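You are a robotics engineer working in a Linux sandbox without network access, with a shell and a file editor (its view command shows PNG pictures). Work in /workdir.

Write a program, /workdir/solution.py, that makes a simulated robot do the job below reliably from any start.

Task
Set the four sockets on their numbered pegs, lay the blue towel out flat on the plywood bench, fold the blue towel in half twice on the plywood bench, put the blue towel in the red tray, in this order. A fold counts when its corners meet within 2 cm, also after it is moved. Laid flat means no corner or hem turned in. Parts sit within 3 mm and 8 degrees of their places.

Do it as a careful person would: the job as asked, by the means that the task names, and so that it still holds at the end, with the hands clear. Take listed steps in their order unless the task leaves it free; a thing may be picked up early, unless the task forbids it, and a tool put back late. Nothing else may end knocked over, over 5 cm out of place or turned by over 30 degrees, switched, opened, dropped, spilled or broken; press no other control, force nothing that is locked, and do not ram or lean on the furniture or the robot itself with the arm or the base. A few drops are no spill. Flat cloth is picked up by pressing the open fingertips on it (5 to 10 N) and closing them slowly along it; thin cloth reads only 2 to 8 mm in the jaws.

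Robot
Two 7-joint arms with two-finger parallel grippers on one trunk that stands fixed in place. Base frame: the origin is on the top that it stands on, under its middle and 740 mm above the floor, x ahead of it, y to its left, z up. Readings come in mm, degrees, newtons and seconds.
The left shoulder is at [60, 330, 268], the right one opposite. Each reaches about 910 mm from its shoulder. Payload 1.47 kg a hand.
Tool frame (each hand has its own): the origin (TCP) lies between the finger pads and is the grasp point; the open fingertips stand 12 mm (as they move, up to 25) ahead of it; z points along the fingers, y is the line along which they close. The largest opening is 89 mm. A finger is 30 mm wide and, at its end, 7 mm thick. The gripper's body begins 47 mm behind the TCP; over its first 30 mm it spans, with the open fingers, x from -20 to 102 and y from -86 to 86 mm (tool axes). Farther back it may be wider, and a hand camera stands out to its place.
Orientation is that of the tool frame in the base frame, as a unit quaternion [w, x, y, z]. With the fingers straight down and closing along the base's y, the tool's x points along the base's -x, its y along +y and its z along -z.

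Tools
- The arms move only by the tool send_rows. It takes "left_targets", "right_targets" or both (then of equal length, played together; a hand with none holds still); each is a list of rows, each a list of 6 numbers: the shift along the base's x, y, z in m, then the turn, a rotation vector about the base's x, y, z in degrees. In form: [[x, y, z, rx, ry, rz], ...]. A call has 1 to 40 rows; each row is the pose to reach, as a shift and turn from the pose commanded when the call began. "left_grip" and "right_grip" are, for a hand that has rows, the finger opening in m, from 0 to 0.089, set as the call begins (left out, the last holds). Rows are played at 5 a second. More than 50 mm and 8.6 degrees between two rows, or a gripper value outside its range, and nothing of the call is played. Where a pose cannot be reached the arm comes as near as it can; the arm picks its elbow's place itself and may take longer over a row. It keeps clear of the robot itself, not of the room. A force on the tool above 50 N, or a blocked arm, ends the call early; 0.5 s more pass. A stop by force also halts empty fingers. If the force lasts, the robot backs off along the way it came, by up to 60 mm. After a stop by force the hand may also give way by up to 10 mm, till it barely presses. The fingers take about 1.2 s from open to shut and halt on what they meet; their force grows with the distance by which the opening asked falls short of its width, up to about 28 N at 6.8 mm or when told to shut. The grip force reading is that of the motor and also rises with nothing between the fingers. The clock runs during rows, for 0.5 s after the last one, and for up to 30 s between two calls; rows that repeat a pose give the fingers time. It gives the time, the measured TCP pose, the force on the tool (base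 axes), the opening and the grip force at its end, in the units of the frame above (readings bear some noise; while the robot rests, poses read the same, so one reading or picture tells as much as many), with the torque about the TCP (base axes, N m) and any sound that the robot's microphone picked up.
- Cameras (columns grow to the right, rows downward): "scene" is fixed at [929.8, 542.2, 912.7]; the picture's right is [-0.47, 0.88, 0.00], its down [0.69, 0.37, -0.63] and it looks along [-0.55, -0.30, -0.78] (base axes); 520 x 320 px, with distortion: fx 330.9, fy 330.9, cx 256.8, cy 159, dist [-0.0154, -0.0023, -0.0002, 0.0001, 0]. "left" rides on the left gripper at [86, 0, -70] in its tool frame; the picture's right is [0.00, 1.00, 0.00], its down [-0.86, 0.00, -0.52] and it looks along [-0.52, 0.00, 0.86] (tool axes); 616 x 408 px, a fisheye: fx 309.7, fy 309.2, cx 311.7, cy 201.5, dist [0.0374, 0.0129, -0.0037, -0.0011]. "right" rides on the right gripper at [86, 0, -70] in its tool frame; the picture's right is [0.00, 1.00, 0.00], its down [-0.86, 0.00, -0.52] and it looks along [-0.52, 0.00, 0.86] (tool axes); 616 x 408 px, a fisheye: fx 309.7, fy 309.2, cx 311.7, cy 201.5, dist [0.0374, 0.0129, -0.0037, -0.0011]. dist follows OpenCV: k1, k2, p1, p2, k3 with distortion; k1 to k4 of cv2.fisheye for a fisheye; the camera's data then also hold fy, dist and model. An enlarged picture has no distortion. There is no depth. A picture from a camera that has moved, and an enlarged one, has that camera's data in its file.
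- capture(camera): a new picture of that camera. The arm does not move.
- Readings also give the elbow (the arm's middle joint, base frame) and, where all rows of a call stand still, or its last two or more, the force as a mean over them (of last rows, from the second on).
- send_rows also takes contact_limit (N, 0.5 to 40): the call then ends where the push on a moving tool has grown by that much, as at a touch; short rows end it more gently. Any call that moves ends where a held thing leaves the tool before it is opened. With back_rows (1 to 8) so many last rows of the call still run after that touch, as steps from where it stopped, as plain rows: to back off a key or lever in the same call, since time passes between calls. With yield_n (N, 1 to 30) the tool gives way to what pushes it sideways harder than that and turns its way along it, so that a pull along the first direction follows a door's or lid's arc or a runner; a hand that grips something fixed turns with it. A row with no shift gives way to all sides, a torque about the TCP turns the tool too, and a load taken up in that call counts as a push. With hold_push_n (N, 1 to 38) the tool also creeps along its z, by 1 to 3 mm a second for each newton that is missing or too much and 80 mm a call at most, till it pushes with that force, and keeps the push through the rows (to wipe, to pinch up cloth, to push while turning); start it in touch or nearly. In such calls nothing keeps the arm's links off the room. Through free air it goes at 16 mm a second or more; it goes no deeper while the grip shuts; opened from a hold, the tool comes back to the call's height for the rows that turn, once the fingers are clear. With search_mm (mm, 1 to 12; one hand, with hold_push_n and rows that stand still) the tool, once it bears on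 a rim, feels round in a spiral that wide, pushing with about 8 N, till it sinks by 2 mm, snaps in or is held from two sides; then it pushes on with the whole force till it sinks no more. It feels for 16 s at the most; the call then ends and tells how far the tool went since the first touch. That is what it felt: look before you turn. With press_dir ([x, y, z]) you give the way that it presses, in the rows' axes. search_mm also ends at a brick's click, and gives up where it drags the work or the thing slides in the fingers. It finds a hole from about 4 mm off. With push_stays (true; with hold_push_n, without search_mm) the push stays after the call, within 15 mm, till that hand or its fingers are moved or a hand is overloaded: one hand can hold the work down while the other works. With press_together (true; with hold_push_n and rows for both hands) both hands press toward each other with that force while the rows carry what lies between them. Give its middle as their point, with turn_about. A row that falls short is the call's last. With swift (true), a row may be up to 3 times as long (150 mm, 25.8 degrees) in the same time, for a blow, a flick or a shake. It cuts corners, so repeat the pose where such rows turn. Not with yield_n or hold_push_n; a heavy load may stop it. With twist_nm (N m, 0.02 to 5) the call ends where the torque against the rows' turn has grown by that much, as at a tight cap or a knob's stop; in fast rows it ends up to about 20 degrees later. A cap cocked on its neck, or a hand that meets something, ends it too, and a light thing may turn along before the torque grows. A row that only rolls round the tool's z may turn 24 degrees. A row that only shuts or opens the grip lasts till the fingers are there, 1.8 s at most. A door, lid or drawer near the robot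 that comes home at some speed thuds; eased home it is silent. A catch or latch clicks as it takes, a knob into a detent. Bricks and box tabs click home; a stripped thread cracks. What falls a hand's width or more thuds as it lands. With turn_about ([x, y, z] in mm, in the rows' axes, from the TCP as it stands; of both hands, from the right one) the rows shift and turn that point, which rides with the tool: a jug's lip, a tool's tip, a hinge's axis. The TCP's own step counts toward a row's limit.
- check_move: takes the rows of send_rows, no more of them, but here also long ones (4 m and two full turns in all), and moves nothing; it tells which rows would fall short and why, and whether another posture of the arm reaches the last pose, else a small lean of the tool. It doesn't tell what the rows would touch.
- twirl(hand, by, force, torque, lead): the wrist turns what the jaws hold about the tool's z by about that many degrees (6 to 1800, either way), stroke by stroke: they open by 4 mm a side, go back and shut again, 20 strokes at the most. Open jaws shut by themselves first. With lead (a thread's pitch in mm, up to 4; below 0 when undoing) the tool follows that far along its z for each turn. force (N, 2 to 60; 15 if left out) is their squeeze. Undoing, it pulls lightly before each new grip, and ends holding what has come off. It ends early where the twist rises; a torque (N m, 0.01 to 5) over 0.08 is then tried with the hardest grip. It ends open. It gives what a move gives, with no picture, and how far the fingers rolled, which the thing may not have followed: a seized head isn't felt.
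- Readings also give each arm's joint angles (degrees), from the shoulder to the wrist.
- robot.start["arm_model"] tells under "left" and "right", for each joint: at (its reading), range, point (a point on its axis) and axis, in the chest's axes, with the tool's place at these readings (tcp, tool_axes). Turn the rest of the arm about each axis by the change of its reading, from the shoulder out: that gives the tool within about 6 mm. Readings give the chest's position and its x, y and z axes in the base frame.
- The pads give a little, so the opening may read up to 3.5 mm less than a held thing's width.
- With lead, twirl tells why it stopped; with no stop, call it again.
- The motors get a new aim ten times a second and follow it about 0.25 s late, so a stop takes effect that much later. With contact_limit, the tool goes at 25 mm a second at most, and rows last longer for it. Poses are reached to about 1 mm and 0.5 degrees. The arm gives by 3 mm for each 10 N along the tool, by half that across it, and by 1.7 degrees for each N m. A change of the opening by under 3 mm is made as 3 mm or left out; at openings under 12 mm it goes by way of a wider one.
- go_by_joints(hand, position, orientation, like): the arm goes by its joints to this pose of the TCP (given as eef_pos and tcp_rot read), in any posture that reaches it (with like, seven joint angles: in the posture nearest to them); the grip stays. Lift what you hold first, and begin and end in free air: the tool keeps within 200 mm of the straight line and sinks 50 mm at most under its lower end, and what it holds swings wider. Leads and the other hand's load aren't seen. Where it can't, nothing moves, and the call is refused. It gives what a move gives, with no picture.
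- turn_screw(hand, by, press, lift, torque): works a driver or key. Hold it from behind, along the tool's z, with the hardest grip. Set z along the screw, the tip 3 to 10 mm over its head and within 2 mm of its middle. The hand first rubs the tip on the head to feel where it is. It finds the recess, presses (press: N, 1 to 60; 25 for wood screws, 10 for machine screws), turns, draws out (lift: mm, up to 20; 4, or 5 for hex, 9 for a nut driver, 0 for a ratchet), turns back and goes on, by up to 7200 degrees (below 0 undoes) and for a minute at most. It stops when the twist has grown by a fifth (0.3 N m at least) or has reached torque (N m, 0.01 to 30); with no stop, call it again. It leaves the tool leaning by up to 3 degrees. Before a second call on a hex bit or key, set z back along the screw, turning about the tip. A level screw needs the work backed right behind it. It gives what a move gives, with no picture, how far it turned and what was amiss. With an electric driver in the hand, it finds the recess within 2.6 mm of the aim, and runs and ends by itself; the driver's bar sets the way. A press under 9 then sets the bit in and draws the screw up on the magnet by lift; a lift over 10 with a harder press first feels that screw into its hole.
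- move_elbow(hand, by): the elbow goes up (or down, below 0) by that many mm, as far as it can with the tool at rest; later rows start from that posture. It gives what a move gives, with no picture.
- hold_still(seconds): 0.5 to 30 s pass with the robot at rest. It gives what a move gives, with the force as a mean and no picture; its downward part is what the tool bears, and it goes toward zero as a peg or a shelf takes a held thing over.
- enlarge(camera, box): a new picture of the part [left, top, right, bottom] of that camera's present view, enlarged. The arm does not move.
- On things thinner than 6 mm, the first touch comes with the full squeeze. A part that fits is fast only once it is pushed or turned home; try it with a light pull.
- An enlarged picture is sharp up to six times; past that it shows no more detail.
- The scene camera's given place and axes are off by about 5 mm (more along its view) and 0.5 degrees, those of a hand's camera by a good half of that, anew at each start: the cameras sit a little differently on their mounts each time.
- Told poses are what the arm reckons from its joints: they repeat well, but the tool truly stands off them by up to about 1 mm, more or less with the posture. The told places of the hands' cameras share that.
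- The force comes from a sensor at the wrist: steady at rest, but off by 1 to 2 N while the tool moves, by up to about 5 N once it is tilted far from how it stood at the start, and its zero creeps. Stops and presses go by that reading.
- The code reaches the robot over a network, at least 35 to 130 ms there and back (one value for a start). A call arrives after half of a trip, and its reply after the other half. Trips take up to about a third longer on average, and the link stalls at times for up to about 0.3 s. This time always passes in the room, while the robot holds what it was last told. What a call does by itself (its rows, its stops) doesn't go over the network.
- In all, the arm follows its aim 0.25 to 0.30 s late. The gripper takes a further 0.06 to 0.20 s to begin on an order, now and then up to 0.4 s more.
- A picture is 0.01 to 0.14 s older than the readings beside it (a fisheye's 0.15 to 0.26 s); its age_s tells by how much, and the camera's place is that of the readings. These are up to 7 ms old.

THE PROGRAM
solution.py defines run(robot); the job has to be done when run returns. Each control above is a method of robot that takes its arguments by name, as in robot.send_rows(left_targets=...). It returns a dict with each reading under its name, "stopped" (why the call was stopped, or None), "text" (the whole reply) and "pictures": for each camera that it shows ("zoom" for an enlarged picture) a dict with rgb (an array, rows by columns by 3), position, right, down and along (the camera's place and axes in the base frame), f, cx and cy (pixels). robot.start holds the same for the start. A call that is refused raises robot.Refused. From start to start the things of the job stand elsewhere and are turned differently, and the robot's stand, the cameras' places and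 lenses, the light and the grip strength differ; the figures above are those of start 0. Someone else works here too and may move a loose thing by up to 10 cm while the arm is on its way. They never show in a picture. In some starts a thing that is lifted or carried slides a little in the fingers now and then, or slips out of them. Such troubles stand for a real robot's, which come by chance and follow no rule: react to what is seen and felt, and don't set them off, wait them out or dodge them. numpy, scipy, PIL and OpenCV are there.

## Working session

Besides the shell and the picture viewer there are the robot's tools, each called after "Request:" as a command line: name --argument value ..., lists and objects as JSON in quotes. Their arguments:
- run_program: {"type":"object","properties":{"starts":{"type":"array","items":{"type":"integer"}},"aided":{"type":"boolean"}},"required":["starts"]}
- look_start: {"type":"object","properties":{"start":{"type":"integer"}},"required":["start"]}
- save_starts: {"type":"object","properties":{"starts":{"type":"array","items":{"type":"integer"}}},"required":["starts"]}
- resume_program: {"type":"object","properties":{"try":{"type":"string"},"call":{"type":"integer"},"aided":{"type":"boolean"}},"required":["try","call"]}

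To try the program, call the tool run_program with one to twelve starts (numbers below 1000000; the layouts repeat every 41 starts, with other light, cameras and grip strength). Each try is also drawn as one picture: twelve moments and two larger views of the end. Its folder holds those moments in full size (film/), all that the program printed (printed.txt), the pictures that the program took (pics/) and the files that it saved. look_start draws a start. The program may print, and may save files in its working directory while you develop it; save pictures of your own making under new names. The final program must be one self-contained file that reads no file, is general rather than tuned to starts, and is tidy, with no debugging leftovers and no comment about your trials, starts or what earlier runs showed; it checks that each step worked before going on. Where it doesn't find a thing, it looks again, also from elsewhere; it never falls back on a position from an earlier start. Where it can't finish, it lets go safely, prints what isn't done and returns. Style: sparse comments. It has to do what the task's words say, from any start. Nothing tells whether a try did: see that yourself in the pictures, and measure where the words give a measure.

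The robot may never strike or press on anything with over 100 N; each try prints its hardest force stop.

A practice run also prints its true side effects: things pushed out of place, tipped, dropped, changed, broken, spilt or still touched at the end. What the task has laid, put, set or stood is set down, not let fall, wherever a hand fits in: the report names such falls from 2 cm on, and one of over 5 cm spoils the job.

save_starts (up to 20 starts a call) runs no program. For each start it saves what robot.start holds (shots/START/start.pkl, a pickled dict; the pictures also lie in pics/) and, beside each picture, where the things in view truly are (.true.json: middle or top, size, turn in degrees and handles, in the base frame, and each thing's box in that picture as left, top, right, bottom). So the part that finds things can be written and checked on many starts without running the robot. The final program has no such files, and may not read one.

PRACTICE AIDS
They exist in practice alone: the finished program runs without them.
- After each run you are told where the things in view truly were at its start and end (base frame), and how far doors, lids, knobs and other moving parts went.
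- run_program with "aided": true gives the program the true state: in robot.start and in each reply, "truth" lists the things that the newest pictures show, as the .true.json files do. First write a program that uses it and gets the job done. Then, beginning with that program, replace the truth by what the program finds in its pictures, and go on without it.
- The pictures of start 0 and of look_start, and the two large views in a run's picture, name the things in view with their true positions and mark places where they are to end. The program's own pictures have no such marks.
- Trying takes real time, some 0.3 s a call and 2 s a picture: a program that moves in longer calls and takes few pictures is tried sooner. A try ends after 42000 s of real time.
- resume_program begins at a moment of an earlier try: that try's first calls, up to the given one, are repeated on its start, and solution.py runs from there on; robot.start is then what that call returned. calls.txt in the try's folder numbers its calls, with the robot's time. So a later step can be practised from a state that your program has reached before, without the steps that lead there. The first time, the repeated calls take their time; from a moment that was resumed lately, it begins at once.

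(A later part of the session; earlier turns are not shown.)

```bash
cd /workdir && cat src/towel.py
```

```text
HOVER, LOW, HIGH = 150.0, 280.0, 860.0
HELD = 1.25
PINCH, PLUCK, SCOOP, BITE = 36.0, 50.0, 55.0, 42.0


def on_tips(xy, z, yaw, lean=(0.0, 0.0)):
    """The pose that has the shut fingertips at this place."""
    p = pose(xy, z, yaw, lean)
    p[:3] += swing(p[4:]).apply(24 * UP)
    return p


def tips_of(p):
    return p[:3] - swing(p[4:]).apply(24 * UP)


def shifted(p, by):
    return p + np.r_[by, 0, 0, 0, 0]


def beside(point, yaw, lean, back):
    """Camera down, the fingers toward this point from where yaw heads."""
    return pose(point[:2] + back * toward(yaw), point[2], yaw, -lean * toward(yaw))


class Spot:
    """A place to take hold, the heading along which the jaws close there, and that in which the cloth runs off.

    From a closer view, update tells where the place has got to."""

    def __init__(self, xy, closing, inward=0.0, update=None, opening=PINCH, corner=False):
        self.xy, self.closing, self.inward = xy, closing, inward
        self.update, self.opening, self.corner = update, opening, corner
        self.layers, self.caught = 1, False

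    @classmethod
    def on_hem(cls, sheet, hem, along):
        xy = hem.spot(along)
        return cls(xy, heading(hem.along), heading(hem.tip.inward), lambda seen: xy + sheet.slide(seen, xy))

    @classmethod
    def on_corner(cls, sheet, tip, inset=38, opening=PINCH):
        xy = tip.xy + inset * tip.inward
        return cls(xy, heading(tip.inward), heading(tip.inward), lambda seen: xy + sheet.slide(seen, xy), opening, True)

    @classmethod
    def anywhere(cls, xy, closing):
        def update(seen):
            if seen.depth(xy) < 8:
                raise Trouble("the towel does not lie as expected")
            return xy

        return cls(xy, closing, closing, update, PLUCK)


class ClothHands:
    """Pinching, hanging and laying, with the choice of where."""

    def __init__(self, worker):
        self.worker, self.arms, self.eyes, self.bench = worker, worker.arms, worker.eyes, worker.bench
        self.holding = {}
        self.spoilt = []

    def map_room(self, tray):
        def inside(mask):
            return (ndimage.distance_transform_edt(mask) - ndimage.distance_transform_edt(~mask)) * bench.grid.step

        bench = self.bench
        xy = bench.grid.points()[..., :2]
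        bench.relief = np.maximum(130.0 * ndimage.binary_dilation(bench.wall), 30.0 * (abs(tray.gap(xy) + 2) < 9))
        free = ~bench.wall & (tray.gap(xy) > 0) & (bench.rail.gap(xy) > 0) & (np.linalg.norm(xy, axis=2) > 55)
        for hand in HANDS:
            free &= np.linalg.norm(xy - self.arms.shoulder[hand][:2], axis=2) > 68
        self.room, self.clear = inside(free & bench.top), inside(free)
        cells = xy[::4, ::4][self.room[::4, ::4] > 10]
        self.cells = cells[self.awkward("left", cells) + self.awkward("right", cells) < 40]
        self.centre = self.cells[np.argmin(self.cramped(self.cells, 250) / 20 + self.awkward_pair(
            self.cells + [0, 230], self.cells - [0, 230]))]
        self.spot = self.cells[np.argmin(self.cramped(self.cells, 220) + (((self.cells - [300, 0]) / 14) ** 2).sum(1))]

    def cramped(self, xy, margin):
        return (np.maximum(0, margin - self.bench.lookup(self.room, xy)) / 10) ** 2

    def hemmed_in(self, xy, margin):
        """As cramped, but beyond the bench's edge there is room."""
        return (np.maximum(0, margin - self.bench.lookup(self.clear, xy)) / 10) ** 2

    def awkward(self, hand, xy):
        """A quick guess at the strain of working at these places."""
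        own, apart = (np.linalg.norm(xy - self.arms.shoulder[h][:2], axis=-1) for h in (hand, other(hand)))
        return ((np.maximum(0, 300 - own) / 45) ** 2 + (np.maximum(0, own - 540) / 55) ** 2
                + (np.maximum(0, 300 - apart) / 30) ** 2 + (np.maximum(0, 130 - xy[..., 0]) / 30) ** 2)

    def awkward_pair(self, a, b):
        sine = (a - b)[..., 1] / np.linalg.norm(a - b, axis=-1)
        return np.minimum(self.awkward("left", a) + self.awkward("right", b) + 2 * (1 - sine) ** 4,
                          self.awkward("left", b) + self.awkward("right", a) + 2 * (1 + sine) ** 4)

    def aloft(self, hand, xy, z, yaw):
        """The fingertips at this place, as nearly down as the arm's length allows."""
        out = self.arms.outward(hand, xy)
        sense = 1 if self.arms.stretch(hand, on_tips(xy, z, yaw)) > 400 else -1
        for lean in range(0, 64, 3):
            p = on_tips(xy, max(z, 7 + lean / 4), yaw, sense * lean * out)
            if 190 < self.arms.stretch(hand, p) < 610:
                break
        return p

    def toil(self, hand, p, opening=PINCH):
        """The strain of a pose; without bound where the hand would touch something other than the bench."""
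        points = p[:3] + tool_rot(p).apply(hand_points(opening))
        height = self.bench.height(points[:, :2], margin=6, cloth=0)
        return math.inf if ((height > 0) & (points[:, 2] < height + 5)).any() else self.arms.strain(hand, p)

    def pinches(self, hand, spot):
        """Cost and pose of each way for this hand to take hold there."""
        options = []
        for turn, pitch in itertools.product((90, -90), (0,) if spot.opening == SCOOP else (0, -12, -24, 12, 24)):
            yaw = self.arms.easy_yaw(hand, spot.xy, spot.closing + turn)
            p = on_tips(spot.xy + np.sign(pitch) * 8 * toward(yaw), abs(pitch) / 4, yaw, pitch * toward(yaw))
            cost = self.toil(hand, p, spot.opening) + abs(pitch) / 15 + 5 * sum(dist(p, old) < 14 for old in self.spoilt)
            if cost < math.inf:
                options.append((cost, p))
        return sorted(options, key=lambda o: o[0])

    def singles(self, hands, spot, cost=0.0):
        return [(cost + more, {hand: (p, spot)}) for hand in hands for more, p in self.pinches(hand, spot)]

    def pairings(self, first, second):
        for a, b in (HANDS, HANDS[::-1]):
            crossing = 2 * (1 - self.worker.side(a) * unit(first.xy - second.xy)[1]) ** 4
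            for (cost, p), (more, q) in itertools.product(self.pinches(a, first), self.pinches(b, second)):
                gap = min(hand_gap(p, q), hand_gap(on_tips(first.xy, 0, p[3]), on_tips(second.xy, 0, q[3])))
                if gap > 16:
                    yield cost + more + crossing + (max(0, 45 - gap) / 16) ** 2, {a: (p, first), b: (q, second)}

    def hover(self, p):
        return raised(p, HOVER - p[2])

    def approach(self, grips):
        """Brings the hands, one after the other, over their pinches if the way down is open."""
        arms = self.arms
        for order in itertools.permutations(grips):
            ways = {hand: [arms.aim[hand]] for hand in grips}
            for hand in order:
                for p in arms.way(hand, self.hover(grips[hand][0]), TRAVEL):
                    for h in grips:
                        ways[h].append(p if h == hand else ways[h][-1])
            if arms.possible({h: ways[h] + [grips[h][0]] for h in grips}):
                for hand in order:
                    p, spot = grips[hand]
                    arms.move(hand, *arms.way(hand, self.hover(p), TRAVEL), grip=spot.opening)
                return True
        return False

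    def reach(self, options):
        """Approaches the cheapest option that works; each is a cost and, hand by hand, a pose and its spot."""
        options = sorted(options, key=lambda o: o[0])[:8]
        for afresh in (False, True):
            for hand in HANDS:
                if hand not in self.holding and (afresh or self.arms.astray(hand)):
                    self.worker.park(hand)
            for _, grips in options:
                for hand in HANDS:
                    if hand not in grips and hand not in self.holding:
                        self.worker.park(hand)
                if self.approach(grips):
                    return grips
        raise Trouble("the towel is out of reach")

    def glance(self, hand):
        return Sheet(self.bench, [self.eyes.look(hand)], self.arms.aim[hand], half=300, step=1.0)

    def take(self, options):
        """Both hands look before either touches, and they close together, so that neither pulls the other's place away."""
        grips, poses = self.reach(options), {}
        self.spoilt += [p for p, _ in grips.values()]
        for hand, (p, spot) in grips.items():
            poses[hand] = shifted(p, spot.update(self.glance(hand)) - spot.xy)
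        self.arms.follow({hand: [self.hover(p), raised(p, 30)] for hand, p in poses.items()})
        for hand, (p, spot) in grips.items():
            self.holding[hand] = spot
        if spot.opening == SCOOP:
            self.sweep(hand, poses[hand] + np.r_[0, 0, 0, 0, 3 * toward(spot.inward)], spot, (46, 38, 29, 21, 12, 6))
            self.arms.grip(hand, 0)
        elif spot.opening == PINCH or not self.pluck(hand, poses[hand]):
            self.pinch(poses, spot)
        if min(map(self.arms.width, grips)) < HELD:
            raise Trouble("the pinch is empty")
        del self.spoilt[-len(grips):]
        return grips

    def touch(self, hand, p):
        halt = self.arms.attempt({hand: [raised(p, -5)]}, contact_limit=4)
        if not halt or "reach" in halt:
            raise Trouble("the fingers met nothing")

    def pluck(self, hand, p):
        """Takes a fold that stands up. Tells whether there was one."""
        self.arms.move(hand, raised(p, 22))
        self.arms.grip(hand, 0)
        return self.arms.width(hand) > HELD

    def pinch(self, poses, spot):
        """Under a firmer press the lower of two layers comes up too."""
        arms, (press, least) = self.arms, ((7, HELD), (16, 3.3))[spot.layers - 1]
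        for opening in (spot.opening, spot.opening + 8):
            for hand, p in poses.items():
                arms.move(hand, raised(p, 16), grip=opening)
                self.touch(hand, p)
            for width, rows in ((opening, 1 + 2 * spot.layers), (0, 2 * spot.layers)):
                arms.grip(list(poses), width, rows=rows, hold_push_n=press, press_dir=[0, 0, -1])
            poses, press = {hand: p for hand, p in poses.items() if arms.width(hand) < least}, 1.4 * press
            if not poses:
                break

    def sweep(self, hand, p, spot, openings):
        """The inner finger pins the cloth while the outer one sweeps it up, or out."""
        arms, inward = self.arms, toward(spot.inward)
        arms.move(hand, raised(p, 16))
        self.touch(hand, p)
        p = raised(arms.aim[hand], -2)
        arms.move(hand, p)
        for opening in openings:
            step = shifted(p, (SCOOP - max(opening, 6)) / 2 * inward)
            arms.send({hand: [raised(step, fingertip(opening) - fingertip(SCOOP))]}, {hand: opening})

    def flatten(self, spot):
        """Draws out a ridge that lies between the fingers."""
        (hand, (p, _)), = self.reach(self.singles(HANDS, spot)).items()
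        self.sweep(hand, shifted(p, spot.update(self.glance(hand)) - spot.xy), spot, (63, 71, 78, 85))
        p = shifted(self.arms.aim[hand], -8 * toward(spot.inward))
        self.arms.move(hand, p, raised(p, 60), speed=100)

    def line(self):
        """Middle, heading and length of the line from the right fingertips to the left."""
        a, b = (tips_of(self.arms.aim[hand])[:2] for hand in HANDS)
        return (a + b) / 2, 90 + wrap(heading(a - b) - 90), dist(a, b)

    def abreast(self, stations, turns):
        """Way points of both hands; a station is a line's middle, heading, length and height."""
        return {hand: [self.aloft(hand, middle + self.worker.side(hand) * span / 2 * toward(angle), z, angle + turns[hand])
                       for middle, angle, span, z in stations] for hand in HANDS}

    def turns(self):
        return {hand: self.arms.aim[hand][3] - self.line()[1] for hand in HANDS}

    def hoist(self, z, longest):
        """Lifts what both hands hold and pulls it taut."""
        arms, turns = self.arms, self.turns()
        middle, angle, span = self.line()
        for share in (0, 0.3, 0.6, 1):
            stations = [(middle + share * u ** 2 * (self.centre - middle), angle, span - 4, u * z) for u in (1 / 3, 2 / 3, 1)]
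            taut = self.abreast([(stations[-1][0], angle, longest, z)], turns)
            ways = self.abreast(stations, turns)
            if arms.possible({hand: ways[hand] + taut[hand] for hand in HANDS}):
                break
        else:
            raise Trouble("the towel cannot be lifted there")
        arms.follow(ways, speed=130)
        self.tauten(longest)

    def tauten(self, longest):
        arms, (middle, angle, _) = self.arms, self.line()
        taut = self.abreast([(middle, angle, longest, tips_of(arms.aim["left"])[2])], self.turns())

        def tension():
            return (arms.force("right") - arms.force("left"))[:2] @ toward(angle) / 2

        slack = tension()
        for _ in range(4):
            if not arms.attempt(taut, contact_limit=2.2) or tension() > slack + 1.3:
                break
        self.check_hold()
        return self.line()[2]

    def check_hold(self):
        if min(self.arms.width(hand) for hand in self.holding) < 1:
            raise Trouble("the towel slipped")

    def descent(self, hang, drag, last=7):
        """How far short of its end and how high the held edge goes while a hanging sheet is laid."""
        taut = [(hang * u ** 2 + drag * (0.6 * u ** 3 + 0.4 * u), hang * u) for u in (0.85, 0.65, 0.45, 0.25)]
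        return [(hang + drag + 45, hang + 22), *taut, (0, last)]

    def lay_places(self, shape, span, drag, sides, onward):
        """Where to lay a hanging sheet: cost, middle and heading of the held line, direction of travel."""
        cover = np.linspace(np.linspace(shape[0], shape[1], 5), np.linspace(shape[3], shape[2], 5), 6).reshape(-1, 2)
        places = []
        for angle, side in itertools.product(range(0, 181, 10), sides):
            e = toward(angle)
            n = side * across(e)

            def place(s, t):
                return self.cells + s * e - t * n

            cost = np.max([self.cramped(place(s, t), 40) + self.hemmed_in(place(s, t + drag), 10) / 3 for s, t in cover], 0)
            cost[cost > 40] = math.inf
            for back, weight in ((0, 1), (cover[:, 1].max() + drag + 45, 0.15)):
                cost += weight * (self.awkward("left", place(span / 2, back)) + self.awkward("right", place(-span / 2, back)))
            cost += 2 * (1 - e[1]) ** 4 + onward(place)
            for _ in range(2):
                best = int(np.argmin(cost))
                places.append((cost[best], self.cells[best], angle, n))
                cost = cost + 99 * (np.linalg.norm(self.cells - self.cells[best], axis=1) < 35)
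        return sorted(places, key=lambda p: p[0])

    def lay(self, shape, drag, sides, onward, last=7):
        """Draws what hangs between the hands down on the bench; shape is its outline along and behind the held line."""
        arms, turns = self.arms, self.turns()
        middle, angle_now, span = self.line()
        hang = max(t for _, t in shape)
        options = []
        for cost, end, angle, n in self.lay_places(shape, span, drag, sides, onward)[:30]:
            down = [(end - back * n, angle, span - 3, z) for back, z in self.descent(hang, drag, last)]
            over = [(middle + s * (down[0][0] - middle), angle_now + s * (angle - angle_now), *down[0][2:])
                    for s in (0.25, 0.5, 0.75, 1)]
            over, down = self.abreast(over, turns), self.abreast(down, turns)
            cost += sum(max(self.toil(hand, p) for p in down[hand]) for hand in HANDS)
            options.append((cost + abs(angle - angle_now) / 60, (end, angle, n), over, down))
        for cost, place, over, down in sorted(options, key=lambda o: o[0]):
            if cost < math.inf and arms.possible({hand: over[hand] + down[hand] for hand in HANDS}):
                arms.follow(over, speed=140)
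                arms.wait(0.5)
                self.check_hold()
                arms.follow(down, speed=110)
                return place
        raise Trouble("there is no room for the towel")

    def release(self, hands):
        hands = list(hands)
        for hand in hands:
            del self.holding[hand]
        self.arms.grip(hands, 30)
        self.arms.attempt({hand: [raised(self.arms.aim[hand], 100)] for hand in hands})

    def unpinch(self, n):
        """Lands the two held corners tip outward, draws them taut and opens the pinches while pressing."""
        arms, line = self.arms, toward(self.line()[1])

        def moved(*steps):
            return {hand: [raised(shifted(arms.aim[hand], out * self.worker.side(hand) * line + on * n), up)
                           for out, on, up in steps] for hand in HANDS}

        arms.follow(moved((-10, -3, -13), (-17, -5, -21), (-3, 13, -21)), speed=60)
        for hand in HANDS:
            arms.attempt({hand: [raised(arms.aim[hand], -12)]}, contact_limit=4)
        self.holding = {}
        arms.send(moved(*[(0, 0, -2.4)] * 4), {hand: 40 for hand in HANDS})
        arms.attempt(moved((14, 14, 0)), speed=60)
        arms.attempt(moved((0, 0, 100)))

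    def smooth_out(self, hand, way):
        """Lets go of a scooped edge, strokes it out and presses it down."""
        arms = self.arms
        del self.holding[hand]
        arms.grip(hand, 28)
        arms.move(hand, raised(shifted(arms.aim[hand], (BITE + 2) * way), -1), speed=50)
        arms.attempt({hand: [raised(arms.aim[hand], -14)]}, contact_limit=6)
        arms.move(hand, raised(arms.aim[hand], 80), speed=100)

    def dangle(self, hand, z=HIGH, turn=0):
        """Lets the towel hang from level fingers, high over the open bench."""
        way = turn - 80 * self.worker.side(hand)
        return on_tips(self.spot, z, way, 95 * toward(way))

    def find_tail(self, hand, tip):
        """Goes round the hanging towel's lower end, camera down. Gives nothing if that is out of view."""
        arms, views = self.arms, []
        yaws = self.worker.side(hand) * np.array([97, 67, 37]) - np.clip(tip[1], -40, 40) / 5
        for yaw in yaws[::1 if abs(arms.aim[hand][3]) > 55 else -1]:
            arms.attempt({hand: [beside(tip - 28 * UP, yaw, 60, 160)]}, grips={hand: OPEN})
            sights = low_points(self.eyes.look(hand), tip[:2])
            if sights:
                views.append(sights)
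                tail = Tail(views, tip)
                tip = np.clip(tail.tip, at(self.spot - 130, LOW), at(self.spot + 130, LOW + 170))
            elif not views:
                break
        return tail if len(views) > 1 and dist(tail.tip, tip) < 1 else None

    def close_on(self, hand, tail):
        """Comes up from below, the pads as nearly along the corner's plane as may be. Tells whether it holds."""
        arms, options = self.arms, []
        for yaw in self.worker.side(hand) * np.arange(20, 101, 5):
            way = [beside(tail.hold - 45 * UP, yaw, 85, 130), beside(tail.hold - 45 * UP, yaw, 108, 60), beside(tail.hold, yaw, 108, 5)]
            askew = abs(wrap(yaw - tail.plane, 180))
            if askew < 33 and dist(beside(tail.hold, yaw, 0, 377)[:2], arms.shoulder[hand][:2]) > 250:
                options.append((askew ** 2 + (abs(yaw) - 55) ** 2 / 5, way))
        for _, way in sorted(options, key=lambda o: o[0]):
            if arms.possible({hand: way}):
                arms.move(hand, *way[:2])
                arms.move(hand, way[2], speed=90)
                arms.grip(hand, 0)
                if arms.width(hand) > HELD:
                    self.holding[hand] = Spot(tail.hold, 0, corner=True)
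                    self.holding[hand].caught = True
                    return True
                arms.move(hand, way[0], grip=OPEN)
                break
        return False

    def catch(self, hand):
        """Hangs the towel up and takes its lowest corner flat between the other hand's pads, which leaves no crease."""
        arms, free = self.arms, other(hand)
        heights = itertools.cycle((HIGH, 760, 660) if self.holding[hand].corner else (670, 590, 760, HIGH))
        z, turns, tip = next(heights), [0], at(self.spot, LOW + 50)
        if arms.astray(free) or dist(arms.aim[free][:2], self.spot) < 150 or arms.aim[free][2] < 280:
            self.worker.park(free)
        if arms.aim[hand][2] < 200:
            arms.move(hand, arms.here(hand, z=200))
        for _ in range(9):
            if len(turns) > 1 or dist(arms.aim[hand], self.dangle(hand, z, turns[0])) > 1:
                arms.move(hand, *(self.dangle(hand, z, turn) for turn in turns), speed=200)
                arms.wait(1)
            self.check_hold()
            tail, turn = self.find_tail(free, tip), turns[-1]
            if not tail:
                z, turns, tip = next(heights), [turn], at(self.spot, LOW + 50)
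                arms.attempt({free: [beside(tip, 60 * self.worker.side(free), 60, 220)]})
            elif tail.doubt < 3.5 and self.close_on(free, tail):
                return
            else:
                askew = 55 * self.worker.side(free) - tail.plane
                more = min((t - turn for t in range(-45, 46, 5) if abs(t - turn) > 18), key=lambda t: abs(wrap(askew - t, 180)))
                turns = np.linspace(turn, turn + more, 5)
                tip = at(self.spot, 0) + Rotation.from_euler("z", more, degrees=True).apply(tail.tip - at(self.spot, 0))
        raise Trouble("no corner was caught")

    def level(self, upper):
        """Brings both holds side by side, fingers down, by turning the line between them."""
        arms, lower, side = self.arms, other(upper), self.worker.side(upper)
        radius = max(85, 0.4 * dist(arms.aim[upper][:3], arms.aim[lower][:3]))
        half = radius * toward(90 * side)
        arms.follow({upper: [pose(self.spot + 0.8 * half, 340 + radius, 0, 45 * toward(-50 * side)), pose(self.spot + half, 340, 90 * side)],
                     lower: [beside(at(self.spot - 0.7 * half, 340), -75 * side, 55, 0), pose(self.spot - half, 340, -90 * side)]}, speed=200)
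        self.check_hold()

    def keep_one(self):
        """After a mishap: lets go with all but one hand that is worth going on with, and names it."""
        arms = self.arms
        aloft = [hand for hand, spot in self.holding.items() if arms.width(hand) > 1 and (arms.pos(hand)[2] > 90 or spot.caught)]
        for hand in [hand for hand in self.holding if hand not in aloft[:1]]:
            self.release([hand])
        return aloft[0] if aloft else None

    def let_go(self):
        """Puts down whatever is still held, in the open."""
        arms, hand = self.arms, self.keep_one()
        if hand and arms.pos(hand)[2] > 90:
            way = unit(self.centre - arms.shoulder[other(hand)][:2])
            arms.attempt({hand: [self.aloft(hand, self.centre + t * way, z, arms.azimuth(hand, self.centre))
                                 for t, z in ((-60, 520), (70, 40))]}, speed=200)
        if hand:
            self.release([hand])
        for hand in HANDS:
            arms.withdraw(hand, HOVER)
```

```bash
cd /workdir && cat src/cloth.py src/bench.py
```

```text
LONG, SHORT = 450.0, 292.0
TRAY = np.array([310.0, 240.0])


class Tip:
    """A corner of an outline, from the stretch of outline round it."""

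    def __init__(self, line, index):
        self.xy = line[index]
        self.ways = [line.take(index + sense * np.arange(240), 0, mode="wrap") for sense in (1, -1)]
        arms = [way[4:31] for way in self.ways]
        self.sides = [unit(arm[-8:].mean(0) - arm[:8].mean(0)) for arm in arms]
        self.inward = unit(self.sides[0] + self.sides[1])
        self.angle = (heading(self.sides[1]) - heading(self.sides[0])) % 360
        self.flaw = abs(self.angle - 90) / 4 + max(
            np.abs((arm - self.xy) @ across(side)).max() for arm, side in zip(arms, self.sides))


class Hem:
    """One side of a square corner, as far as it is seen to run straight."""

    def __init__(self, tip, side):
        self.tip, self.way = tip, tip.ways[side]
        k = 25
        while k < 228 and unit(self.way[k + 10] - self.way[k]) @ unit(self.way[k] - tip.xy) > 0.87:
            k += 1
        self.along, self.free = unit(self.way[k] - tip.xy), dist(self.way[k + 3], tip.xy)
        self.inside = across(self.along) * (1 - 2 * side)

    def place(self, along, inside):
        return self.tip.xy + along * self.along + inside * self.inside

    def shadow(self, picture):
        """How plainly a dark line runs on where the hem leaves the outline, as it does over a lower layer."""
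        along, inside = np.meshgrid(self.free + np.arange(6, 90, 1.5), np.arange(-13, 14), indexing="ij")
        points = np.dstack([self.place(along[..., None], inside[..., None]), np.full(along.shape, 3)])
        light = ndimage.gaussian_filter(np.log(picture.sample(points, picture.light.sum(2)) + 1), (3, 1.3))
        cloth = ndimage.minimum_filter(picture.sample(points, clothy(picture).astype(np.uint8)), 5)
        dip = np.clip((light[:, :-14] + light[:, 14:]) / 2 - light[:, 7:-7], -0.06, 0.06)
        return (dip * cloth[:, :-14] * cloth[:, 14:]).mean(0).max()

    def spot(self, along):
        """Just inside the hem, this far from the corner."""
        return self.way[np.argmin(abs((self.way[:int(self.free / 2) + 8] - self.tip.xy) @ self.along - along))] + 16 * self.inside


class Sheet:
    """The towel's outline as seen from above, counter-clockwise in steps of 2 mm."""

    def __init__(self, bench, pictures, near, z=2.0, half=480, step=2.0):
        grid = Grid(near, half, step)
        points = grid.points(z)
        blue, best = np.zeros(grid.shape, np.float32), np.zeros(grid.shape)
        for picture in pictures:
            cloth = clothy(picture)
            clear = (cloth | woody(picture) | dyed(picture, 0)).astype(np.uint8)
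            clear = cv2.morphologyEx(clear, cv2.MORPH_CLOSE, np.ones((7, 7)))
            clear[:235 if picture.model == "fisheye" else None] = 1
            weight = (picture.sample(points, clear.astype(np.float32)) > 0.99) / np.linalg.norm(points - picture.pos, axis=2)
            blue = np.where(weight > best, picture.sample(points, cloth.astype(np.float32)), blue)
            best = np.maximum(best, weight)
        mask = (blue > 0.5) & ~bench.lookup(bench.wall, points)
        mask = cv2.morphologyEx(mask.astype(np.uint8), cv2.MORPH_CLOSE, np.ones((3, 3)))
        contours = cv2.findContours(mask, cv2.RETR_EXTERNAL, cv2.CHAIN_APPROX_NONE)[0]
        contours = [c for c in contours if cv2.contourArea(c) * step ** 2 > 1200 and bench.lookup(bench.top, grid.xy(c)).any()]
        if not contours:
            raise Trouble("the towel is not in sight")
        contour = max(contours, key=cv2.contourArea)[::-1, 0]
        hidden = cv2.dilate((best == 0).astype(np.uint8), np.ones((5, 5)), borderValue=1)[contour[:, 1], contour[:, 0]]
        self.hidden = grid.xy(contour[hidden > 0])
        line = ndimage.gaussian_filter1d(grid.xy(contour), 1.0, axis=0, mode="wrap")
        line = np.r_[line, line[:1]]
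        run = np.r_[0, np.cumsum(np.linalg.norm(np.diff(line, axis=0), axis=1))]
        self.line = np.column_stack([np.interp(np.arange(0, run[-1], 2), run, v) for v in line.T])
        self.polygon = self.line.astype(np.float32)
        self.area = cv2.contourArea(self.polygon)
        box = cv2.boxPoints(cv2.minAreaRect(self.polygon)).astype(float)
        self.box = box if dist(box[0], box[1]) > dist(box[1], box[2]) else np.roll(box, 1, 0)
        self.middle, self.axis = box.mean(0), unit(self.box[1] - self.box[0])

        a, b = (np.roll(self.line, k, 0) - self.line for k in (-14, 14))
        angles = (np.arctan2(b[:, 1], b[:, 0]) - np.arctan2(a[:, 1], a[:, 0])) % (2 * math.pi)
        sharp = (angles == ndimage.minimum_filter1d(angles, 21, mode="wrap")) & (angles < 2.45)
        self.tips = [Tip(self.line, i) for i in np.flatnonzero(sharp)]

    def depth(self, xy):
        """How far inside the outline a point lies."""
        return cv2.pointPolygonTest(self.polygon, (float(xy[0]), float(xy[1])), True)

    def nearest(self, xy):
        return self.line[np.argmin(np.linalg.norm(self.line - xy, axis=1))]

    def tip_near(self, xy, within):
        tip = min(self.tips, key=lambda t: dist(t.xy, xy), default=None)
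        if tip is None or dist(tip.xy, xy) > within:
            raise Trouble("the towel does not lie as expected")
        return tip

    def slide(self, seen, xy):
        """By how much the outline round xy lies elsewhere in a later view."""
        points, tree = self.line[np.linalg.norm(self.line - xy, axis=1) < 70], spatial.cKDTree(seen.line)
        shift = np.zeros(2)
        for _ in range(40):
            gaps, nearest = tree.query(points + shift)
            shift += np.average(seen.line[nearest] - points - shift, 0, 1 / (8 + gaps))
        if np.median(gaps) > 4 or np.linalg.norm(shift) > 30:
            raise Trouble("the towel does not lie as expected")
        return shift

    def hems(self, flaw, free):
        """Those that run from sound, plainly seen corners."""
        tips = [tip for tip in self.tips if tip.flaw < flaw and all(dist(tip.xy, xy) > 10 for xy in self.hidden)]
        return [hem for hem in (Hem(tip, side) for tip in tips for side in (0, 1)) if hem.free > free]

    def covered(self, hem, picture):
        """Whether another hem crosses over this one."""
        return any(dist(h.place(h.free, 0), hem.place(hem.free, 0)) < 30 and h.shadow(picture) > max(0.012, hem.shadow(picture))
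                   for h in self.hems(25, 25))

    def corners(self):
        """The points of the outline that reach farthest into the corners of its box."""
        ways = [unit(unit(c - self.box[i - 1]) + unit(c - self.box[i - 3])) for i, c in enumerate(self.box)]
        return np.array([self.line[np.argmax(self.line @ way)] for way in ways])

    def frame(self, length, width):
        """The corners of the rectangle of this size that fits best, minding stray corners little."""
        seen, weights = self.corners() @ [1, 1j], np.ones(4)
        ideal = (np.array([-1, 1, 1, -1]) * length + 1j * np.array([-1, -1, 1, 1]) * width) / 2
        for _ in range(20):
            shape = ideal - np.average(ideal, weights=weights)
            turn = (weights * seen * shape.conj()).sum()
            fit = np.average(seen, weights=weights) + shape * turn / abs(turn)
            weights = 1 / (abs(fit - seen) + 4)
        return np.column_stack([fit.real, fit.imag])

    def misfit(self, length, width):
        """By how much the outline departs from a rectangle of this size."""
        frame = self.frame(length, width)
        local = (self.line - frame.mean(0)) @ np.array([unit(frame[1] - frame[0]), unit(frame[3] - frame[0])]).T
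        rim = (abs(local) - [length / 2, width / 2]).max(1)
        return float(max(np.linalg.norm(frame - self.corners(), axis=1).max(), abs(rim).max()))

    def faults(self):
        """For each corner of the open towel, how far it is from lying flat: up to 1 passes."""
        corners = self.corners()
        short = [LONG - 8, SHORT - 6] * 2 - np.linalg.norm(np.roll(corners, -1, 0) - corners, axis=1)
        rim = np.abs([cv2.pointPolygonTest(np.float32(corners), xy.tolist(), True) for xy in self.line])
        gaps = spatial.distance.cdist(corners, self.line)
        flaws = np.array([Tip(self.line, i).flaw for i in gaps.argmin(1)])
        dents = [rim[gaps.argmin(0) == k].max(initial=0) for k in range(4)]
        return np.max([np.maximum(short, np.roll(short, 1)), dents, 1.2 * flaws], 0) / 13 + flaws / 100


class Sight:
    """The line of sight to a hanging corner, and the slopes of its two edges."""

    def __init__(self, picture, mask, tip):
        self.eye, self.ray = picture.pos, unit(tip - picture.pos)
        self.right = at(unit(across(self.ray)), 0)
        self.up = np.cross(self.ray, self.right)
        angles = np.radians(np.arange(-80, 81, 2))
        ring = tip + 22 * (np.outer(np.sin(angles), self.right) + np.outer(np.cos(angles), self.up))
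        covered = angles[picture.sample(ring[None], mask)[0] > 0]
        self.slopes = covered[[0, -1]] if len(covered) else np.zeros(2)

    def short(self, tip):
        """Seen edge on, a corner ends too soon."""
        return (self.eye - tip) @ self.up

    def misfit(self, tip):
        short = self.short(tip)
        return [(self.eye - tip) @ self.right / (2 + max(0, short) / 3), short / (9 if short > 0 else 1.5)]


def low_points(picture, near):
    """The lowest points of the towel that hangs near this place, seen from a little below."""
    blue = cv2.GaussianBlur(picture.tint @ np.float32([-1, 1]), (0, 0), 1)
    dark = -np.log((cv2.GaussianBlur(picture.light[..., 0], (0, 0), 0.7) + 3) / 100)
    likely = (blue + 0.4 * dark > 0.65) & (blue > 0.6)
    likely[240:, abs(np.arange(picture.w) - picture.c[0]) > 95] = False
    core = ndimage.binary_opening(likely & (blue > 0.8), np.ones((3, 3)))
    mask = ndimage.binary_dilation(core, iterations=60, mask=likely).astype(np.uint8)
    upright = Grid((0, picture.pos[2] + 135), (180, 130), 1).points()
    points = at(near, 0) + upright[..., :1] * at(across(unit(picture.pos[:2] - near)), 0) + upright[..., 1:2] * UP
    labels = ndimage.label(picture.sample(points, mask))[0]
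    body = labels == 1 + np.argmax(np.bincount(labels.ravel(), minlength=2)[1:])
    if body.sum() < 500 or body[0].any():
        return []
    bottom = np.where(body.any(0), body.argmax(0), 999)
    lows, count = ndimage.label((bottom == ndimage.minimum_filter1d(bottom, 31)) & (bottom < bottom.min() + 35))
    columns = [int(np.median(np.flatnonzero(lows == k + 1))) for k in range(count)]
    return [Sight(picture, mask, points[bottom[u], u]) for u in sorted(columns, key=lambda u: bottom[u])[:3]]


class Tail:
    """The square corner that best explains some sights: its tip, a point just inside it and the heading of its plane."""

    def __init__(self, views, near):
        def fit(sights):
            def misfit(tip):
                return np.r_[np.ravel([s.misfit(tip) for s in sights]), (tip[:2] - near[:2]) / 80]

            return optimize.least_squares(misfit, near, loss="soft_l1"), sights

        found, sights = min(map(fit, itertools.product(*views)), key=lambda f: f[0].cost + f[0].x[2] / 15)
        self.tip, self.doubt = found.x, found.cost
        tilts = range(-40, 41, 8)
        guesses = np.array(list(itertools.product(range(0, 180, 5), tilts, tilts, (29, 37, 45))))
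        turns, half = Rotation.from_euler("ZXY", guesses[:, :3], degrees=True), np.radians(guesses[:, 3])
        hems = np.array([turns.apply(np.c_[side * np.sin(half), 0 * half, np.cos(half)]) for side in (1, -1)])
        cost = (((guesses[:, 1:] - [0, 0, 45]) / [15, 15, 8]) ** 2).sum(1)
        for s in sights:
            slopes = np.sort(np.arctan2(hems @ s.right, hems @ s.up), axis=0).T
            errors = slopes - (s.slopes if s.short(self.tip) < 6 else slopes.mean(1, keepdims=True))
            cost += 3 * np.log1p((errors / 0.2) ** 2).sum(1)
        best = np.argmin(cost)
        self.plane, self.hold = guesses[best, 0], self.tip + 19 * unit(hems[:, best].sum(0))
        self.guess, self.cost = guesses[best], cost[best]


class Tray:
    """The rectangle that best parts red from plywood."""

    def __init__(self, pictures, near):
        grid = Grid(near, 360, 3)
        red = sum(p.sample(grid.points(24), dyed(p, 0).astype(np.float32) - woody(p)) for p in pictures)
        offsets = Grid((0, 0), 225, 3).points()[..., :2]
        best = -math.inf
        for yaw in range(0, 180, 2):
            self.middle, self.yaw = np.zeros(2), yaw
            gap = self.gap(offsets)
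            score = cv2.filter2D(red, -1, -np.sign(gap) * np.where(abs(gap) < 20, 1, 0.2 * (gap < 0)))
            if score.max() > best:
                best, found = score.max(), (grid.xy(np.unravel_index(score.argmax(), score.shape)[::-1]), yaw)
        self.middle, self.yaw = found
        self.sure = best > 1500

    def gap(self, xy):
        """How far outside the rim these points lie."""
        e = toward(self.yaw)
        return (abs((xy - self.middle) @ np.array([e, across(e)]).T) - TRAY / 2).max(-1)
class Bench:
    """What is known to stand on the bench, as seen from above."""

    def __init__(self):
        self.grid = Grid((350, 0), (750, 1000), 5)
        self.rail, self.sockets = None, {}

    def votes(self, pictures, kind, z):
        """In how many pictures each cell at height z is of that kind."""
        points, total = self.grid.points(z), 0
        for picture in pictures:
            steep = np.linalg.norm(points[..., :2] - picture.pos[:2], axis=2) < 1.9 * (picture.pos[2] - z)
            total = total + steep * picture.sample(points, kind(picture).astype(np.float32))
        return total

    def draw(self, pictures):
        wood = self.votes(pictures, woody, 0) > 0.6
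        self.wood = ndimage.binary_opening(wood, np.ones((3, 3)))
        labels = ndimage.label(self.wood)[0]
        self.wood = (np.bincount(labels.ravel()) > 400)[labels] & self.wood
        box = cv2.boxPoints(cv2.minAreaRect(cv2.findNonZero(self.wood.astype(np.uint8))))
        self.top = cv2.fillConvexPoly(np.zeros(wood.shape, np.uint8), box.round().astype(np.int32), 1) > 0
        self.corners = self.grid.xy(box)
        self.wall = self.backboard(pictures)
        self.cloth = self.largest((self.votes(pictures, clothy, 10) > 0.6) & ~wood)
        self.tray = self.largest((self.votes(pictures, lambda p: dyed(p, 0), 15) > 0.6) & ~wood)
        self.relief = ndimage.grey_dilation(np.maximum(130.0 * self.wall, 30.0 * self.tray), 3)

    def backboard(self, pictures):
        """All that lies beyond the side on which blue paint stands."""
        def blue(side):
            line = np.linspace(at(side[0], 50), at(side[1], 50), 60)[None]
            seen = np.concatenate([p.sample(line, p.tint)[p.shows(line)] @ [-1, 1] > 0.7 for p in pictures])
            return (seen.sum() + 1) / (len(seen) + 2)

        a, b = max(zip(self.corners, np.roll(self.corners, -1, 0)), key=blue)
        return (self.grid.points()[..., :2] - a) @ unit(a + b - 2 * self.corners.mean(0)) > -10

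    def largest(self, mask):
        """The largest broad patch that lies within the plywood's outline."""
        labels = ndimage.label(ndimage.binary_opening(mask & self.top, np.ones((5, 5))))[0]
        return ndimage.binary_fill_holes(labels == 1 + np.argmax(np.bincount(labels.ravel(), minlength=2)[1:]))

    def lookup(self, raster, xy):
        cells = np.clip(np.rint(self.grid.cells(xy)).astype(int), 0, np.array(raster.shape[::-1]) - 1)
        return raster[cells[..., 1], cells[..., 0]]

    def height(self, xy, without=None, margin=2.0, cloth=55.0):
        top = np.maximum(self.lookup(self.relief, xy), RAIL_TOP * (self.rail.gap(xy) < margin))
        top = np.maximum(top, cloth * self.lookup(self.cloth, xy))
        discs = [(self.rail.peg(k), 7, PEG_TOP) for k in range(4)] + [(np.zeros(2), 50, 125)]
        for k, socket in self.sockets.items():
            if k != without:
                z = socket.middle[2] + (LENGTH / 2 if abs(socket.axis[2]) > 0.85 else socket.radius)
                discs += [(socket.middle[:2] + d * socket.axis[:2], socket.radius + 0.5, z) for d in (-14, 0, 14)]
        centres, radii, heights = (np.array(v) for v in zip(*discs))
        inside = ((xy[..., None, :] - centres) ** 2).sum(-1) < (radii + margin) ** 2
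        return np.maximum(top, (inside * heights).max(-1))

    def candidates(self, pictures, k):
        """Where the k-th socket may be, likeliest first."""
        spots = []
        ring = 38 * np.array([toward(a) for a in range(0, 360, 20)])
        for picture in pictures:
            for xy, area, _ in marks(picture, k, 10):
                if (dist(xy, self.rail.tag(k)) > 16 and self.lookup(self.wood, xy + ring).mean() > 0.25
                        and not self.lookup(self.tray | self.wall, xy)):
                    weight = min(area, 150) * (0.1 if self.lookup(self.cloth, xy) else 1)
                    spots.append((xy - 0.6 * RADII[k] * unit(picture.pos[:2] - xy), weight))
        found = []
        while spots:
            support = [sum(w for b, w in spots if dist(a, b) < 20) for a, _ in spots]
            middle = spots[int(np.argmax(support))][0]
            near = [spot for spot in spots if dist(spot[0], middle) < 20]
            found.append(np.average([xy for xy, _ in near], 0, [w for _, w in near]))
            spots = [spot for spot in spots if dist(spot[0], middle) > 35]
        return found

    def clearing(self, k, near):
        """Open places on the bench, roomy and close ones first."""
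        cells = self.grid.points()[::6, ::6, :2].reshape(-1, 2)
        filled = ndimage.binary_closing(self.wood, np.ones((11, 11)))
        room = self.lookup(ndimage.distance_transform_edt(filled) * self.grid.step, cells)
        room = np.minimum(room, self.rail.gap(cells))
        for j, socket in self.sockets.items():
            if j != k:
                room = np.minimum(room, np.linalg.norm(cells - socket.middle[:2], axis=1) - 20)
        worth = 5 * np.minimum(room, 80) - np.linalg.norm(cells - near, axis=1) - 5 * np.maximum(130 - cells[:, 0], 0)
        places = []
        for i in np.argsort(-worth):
            if room[i] > 45 and len(places) < 6 and all(dist(cells[i], p) > 70 for p in places):
                places.append(cells[i])
        return places
```

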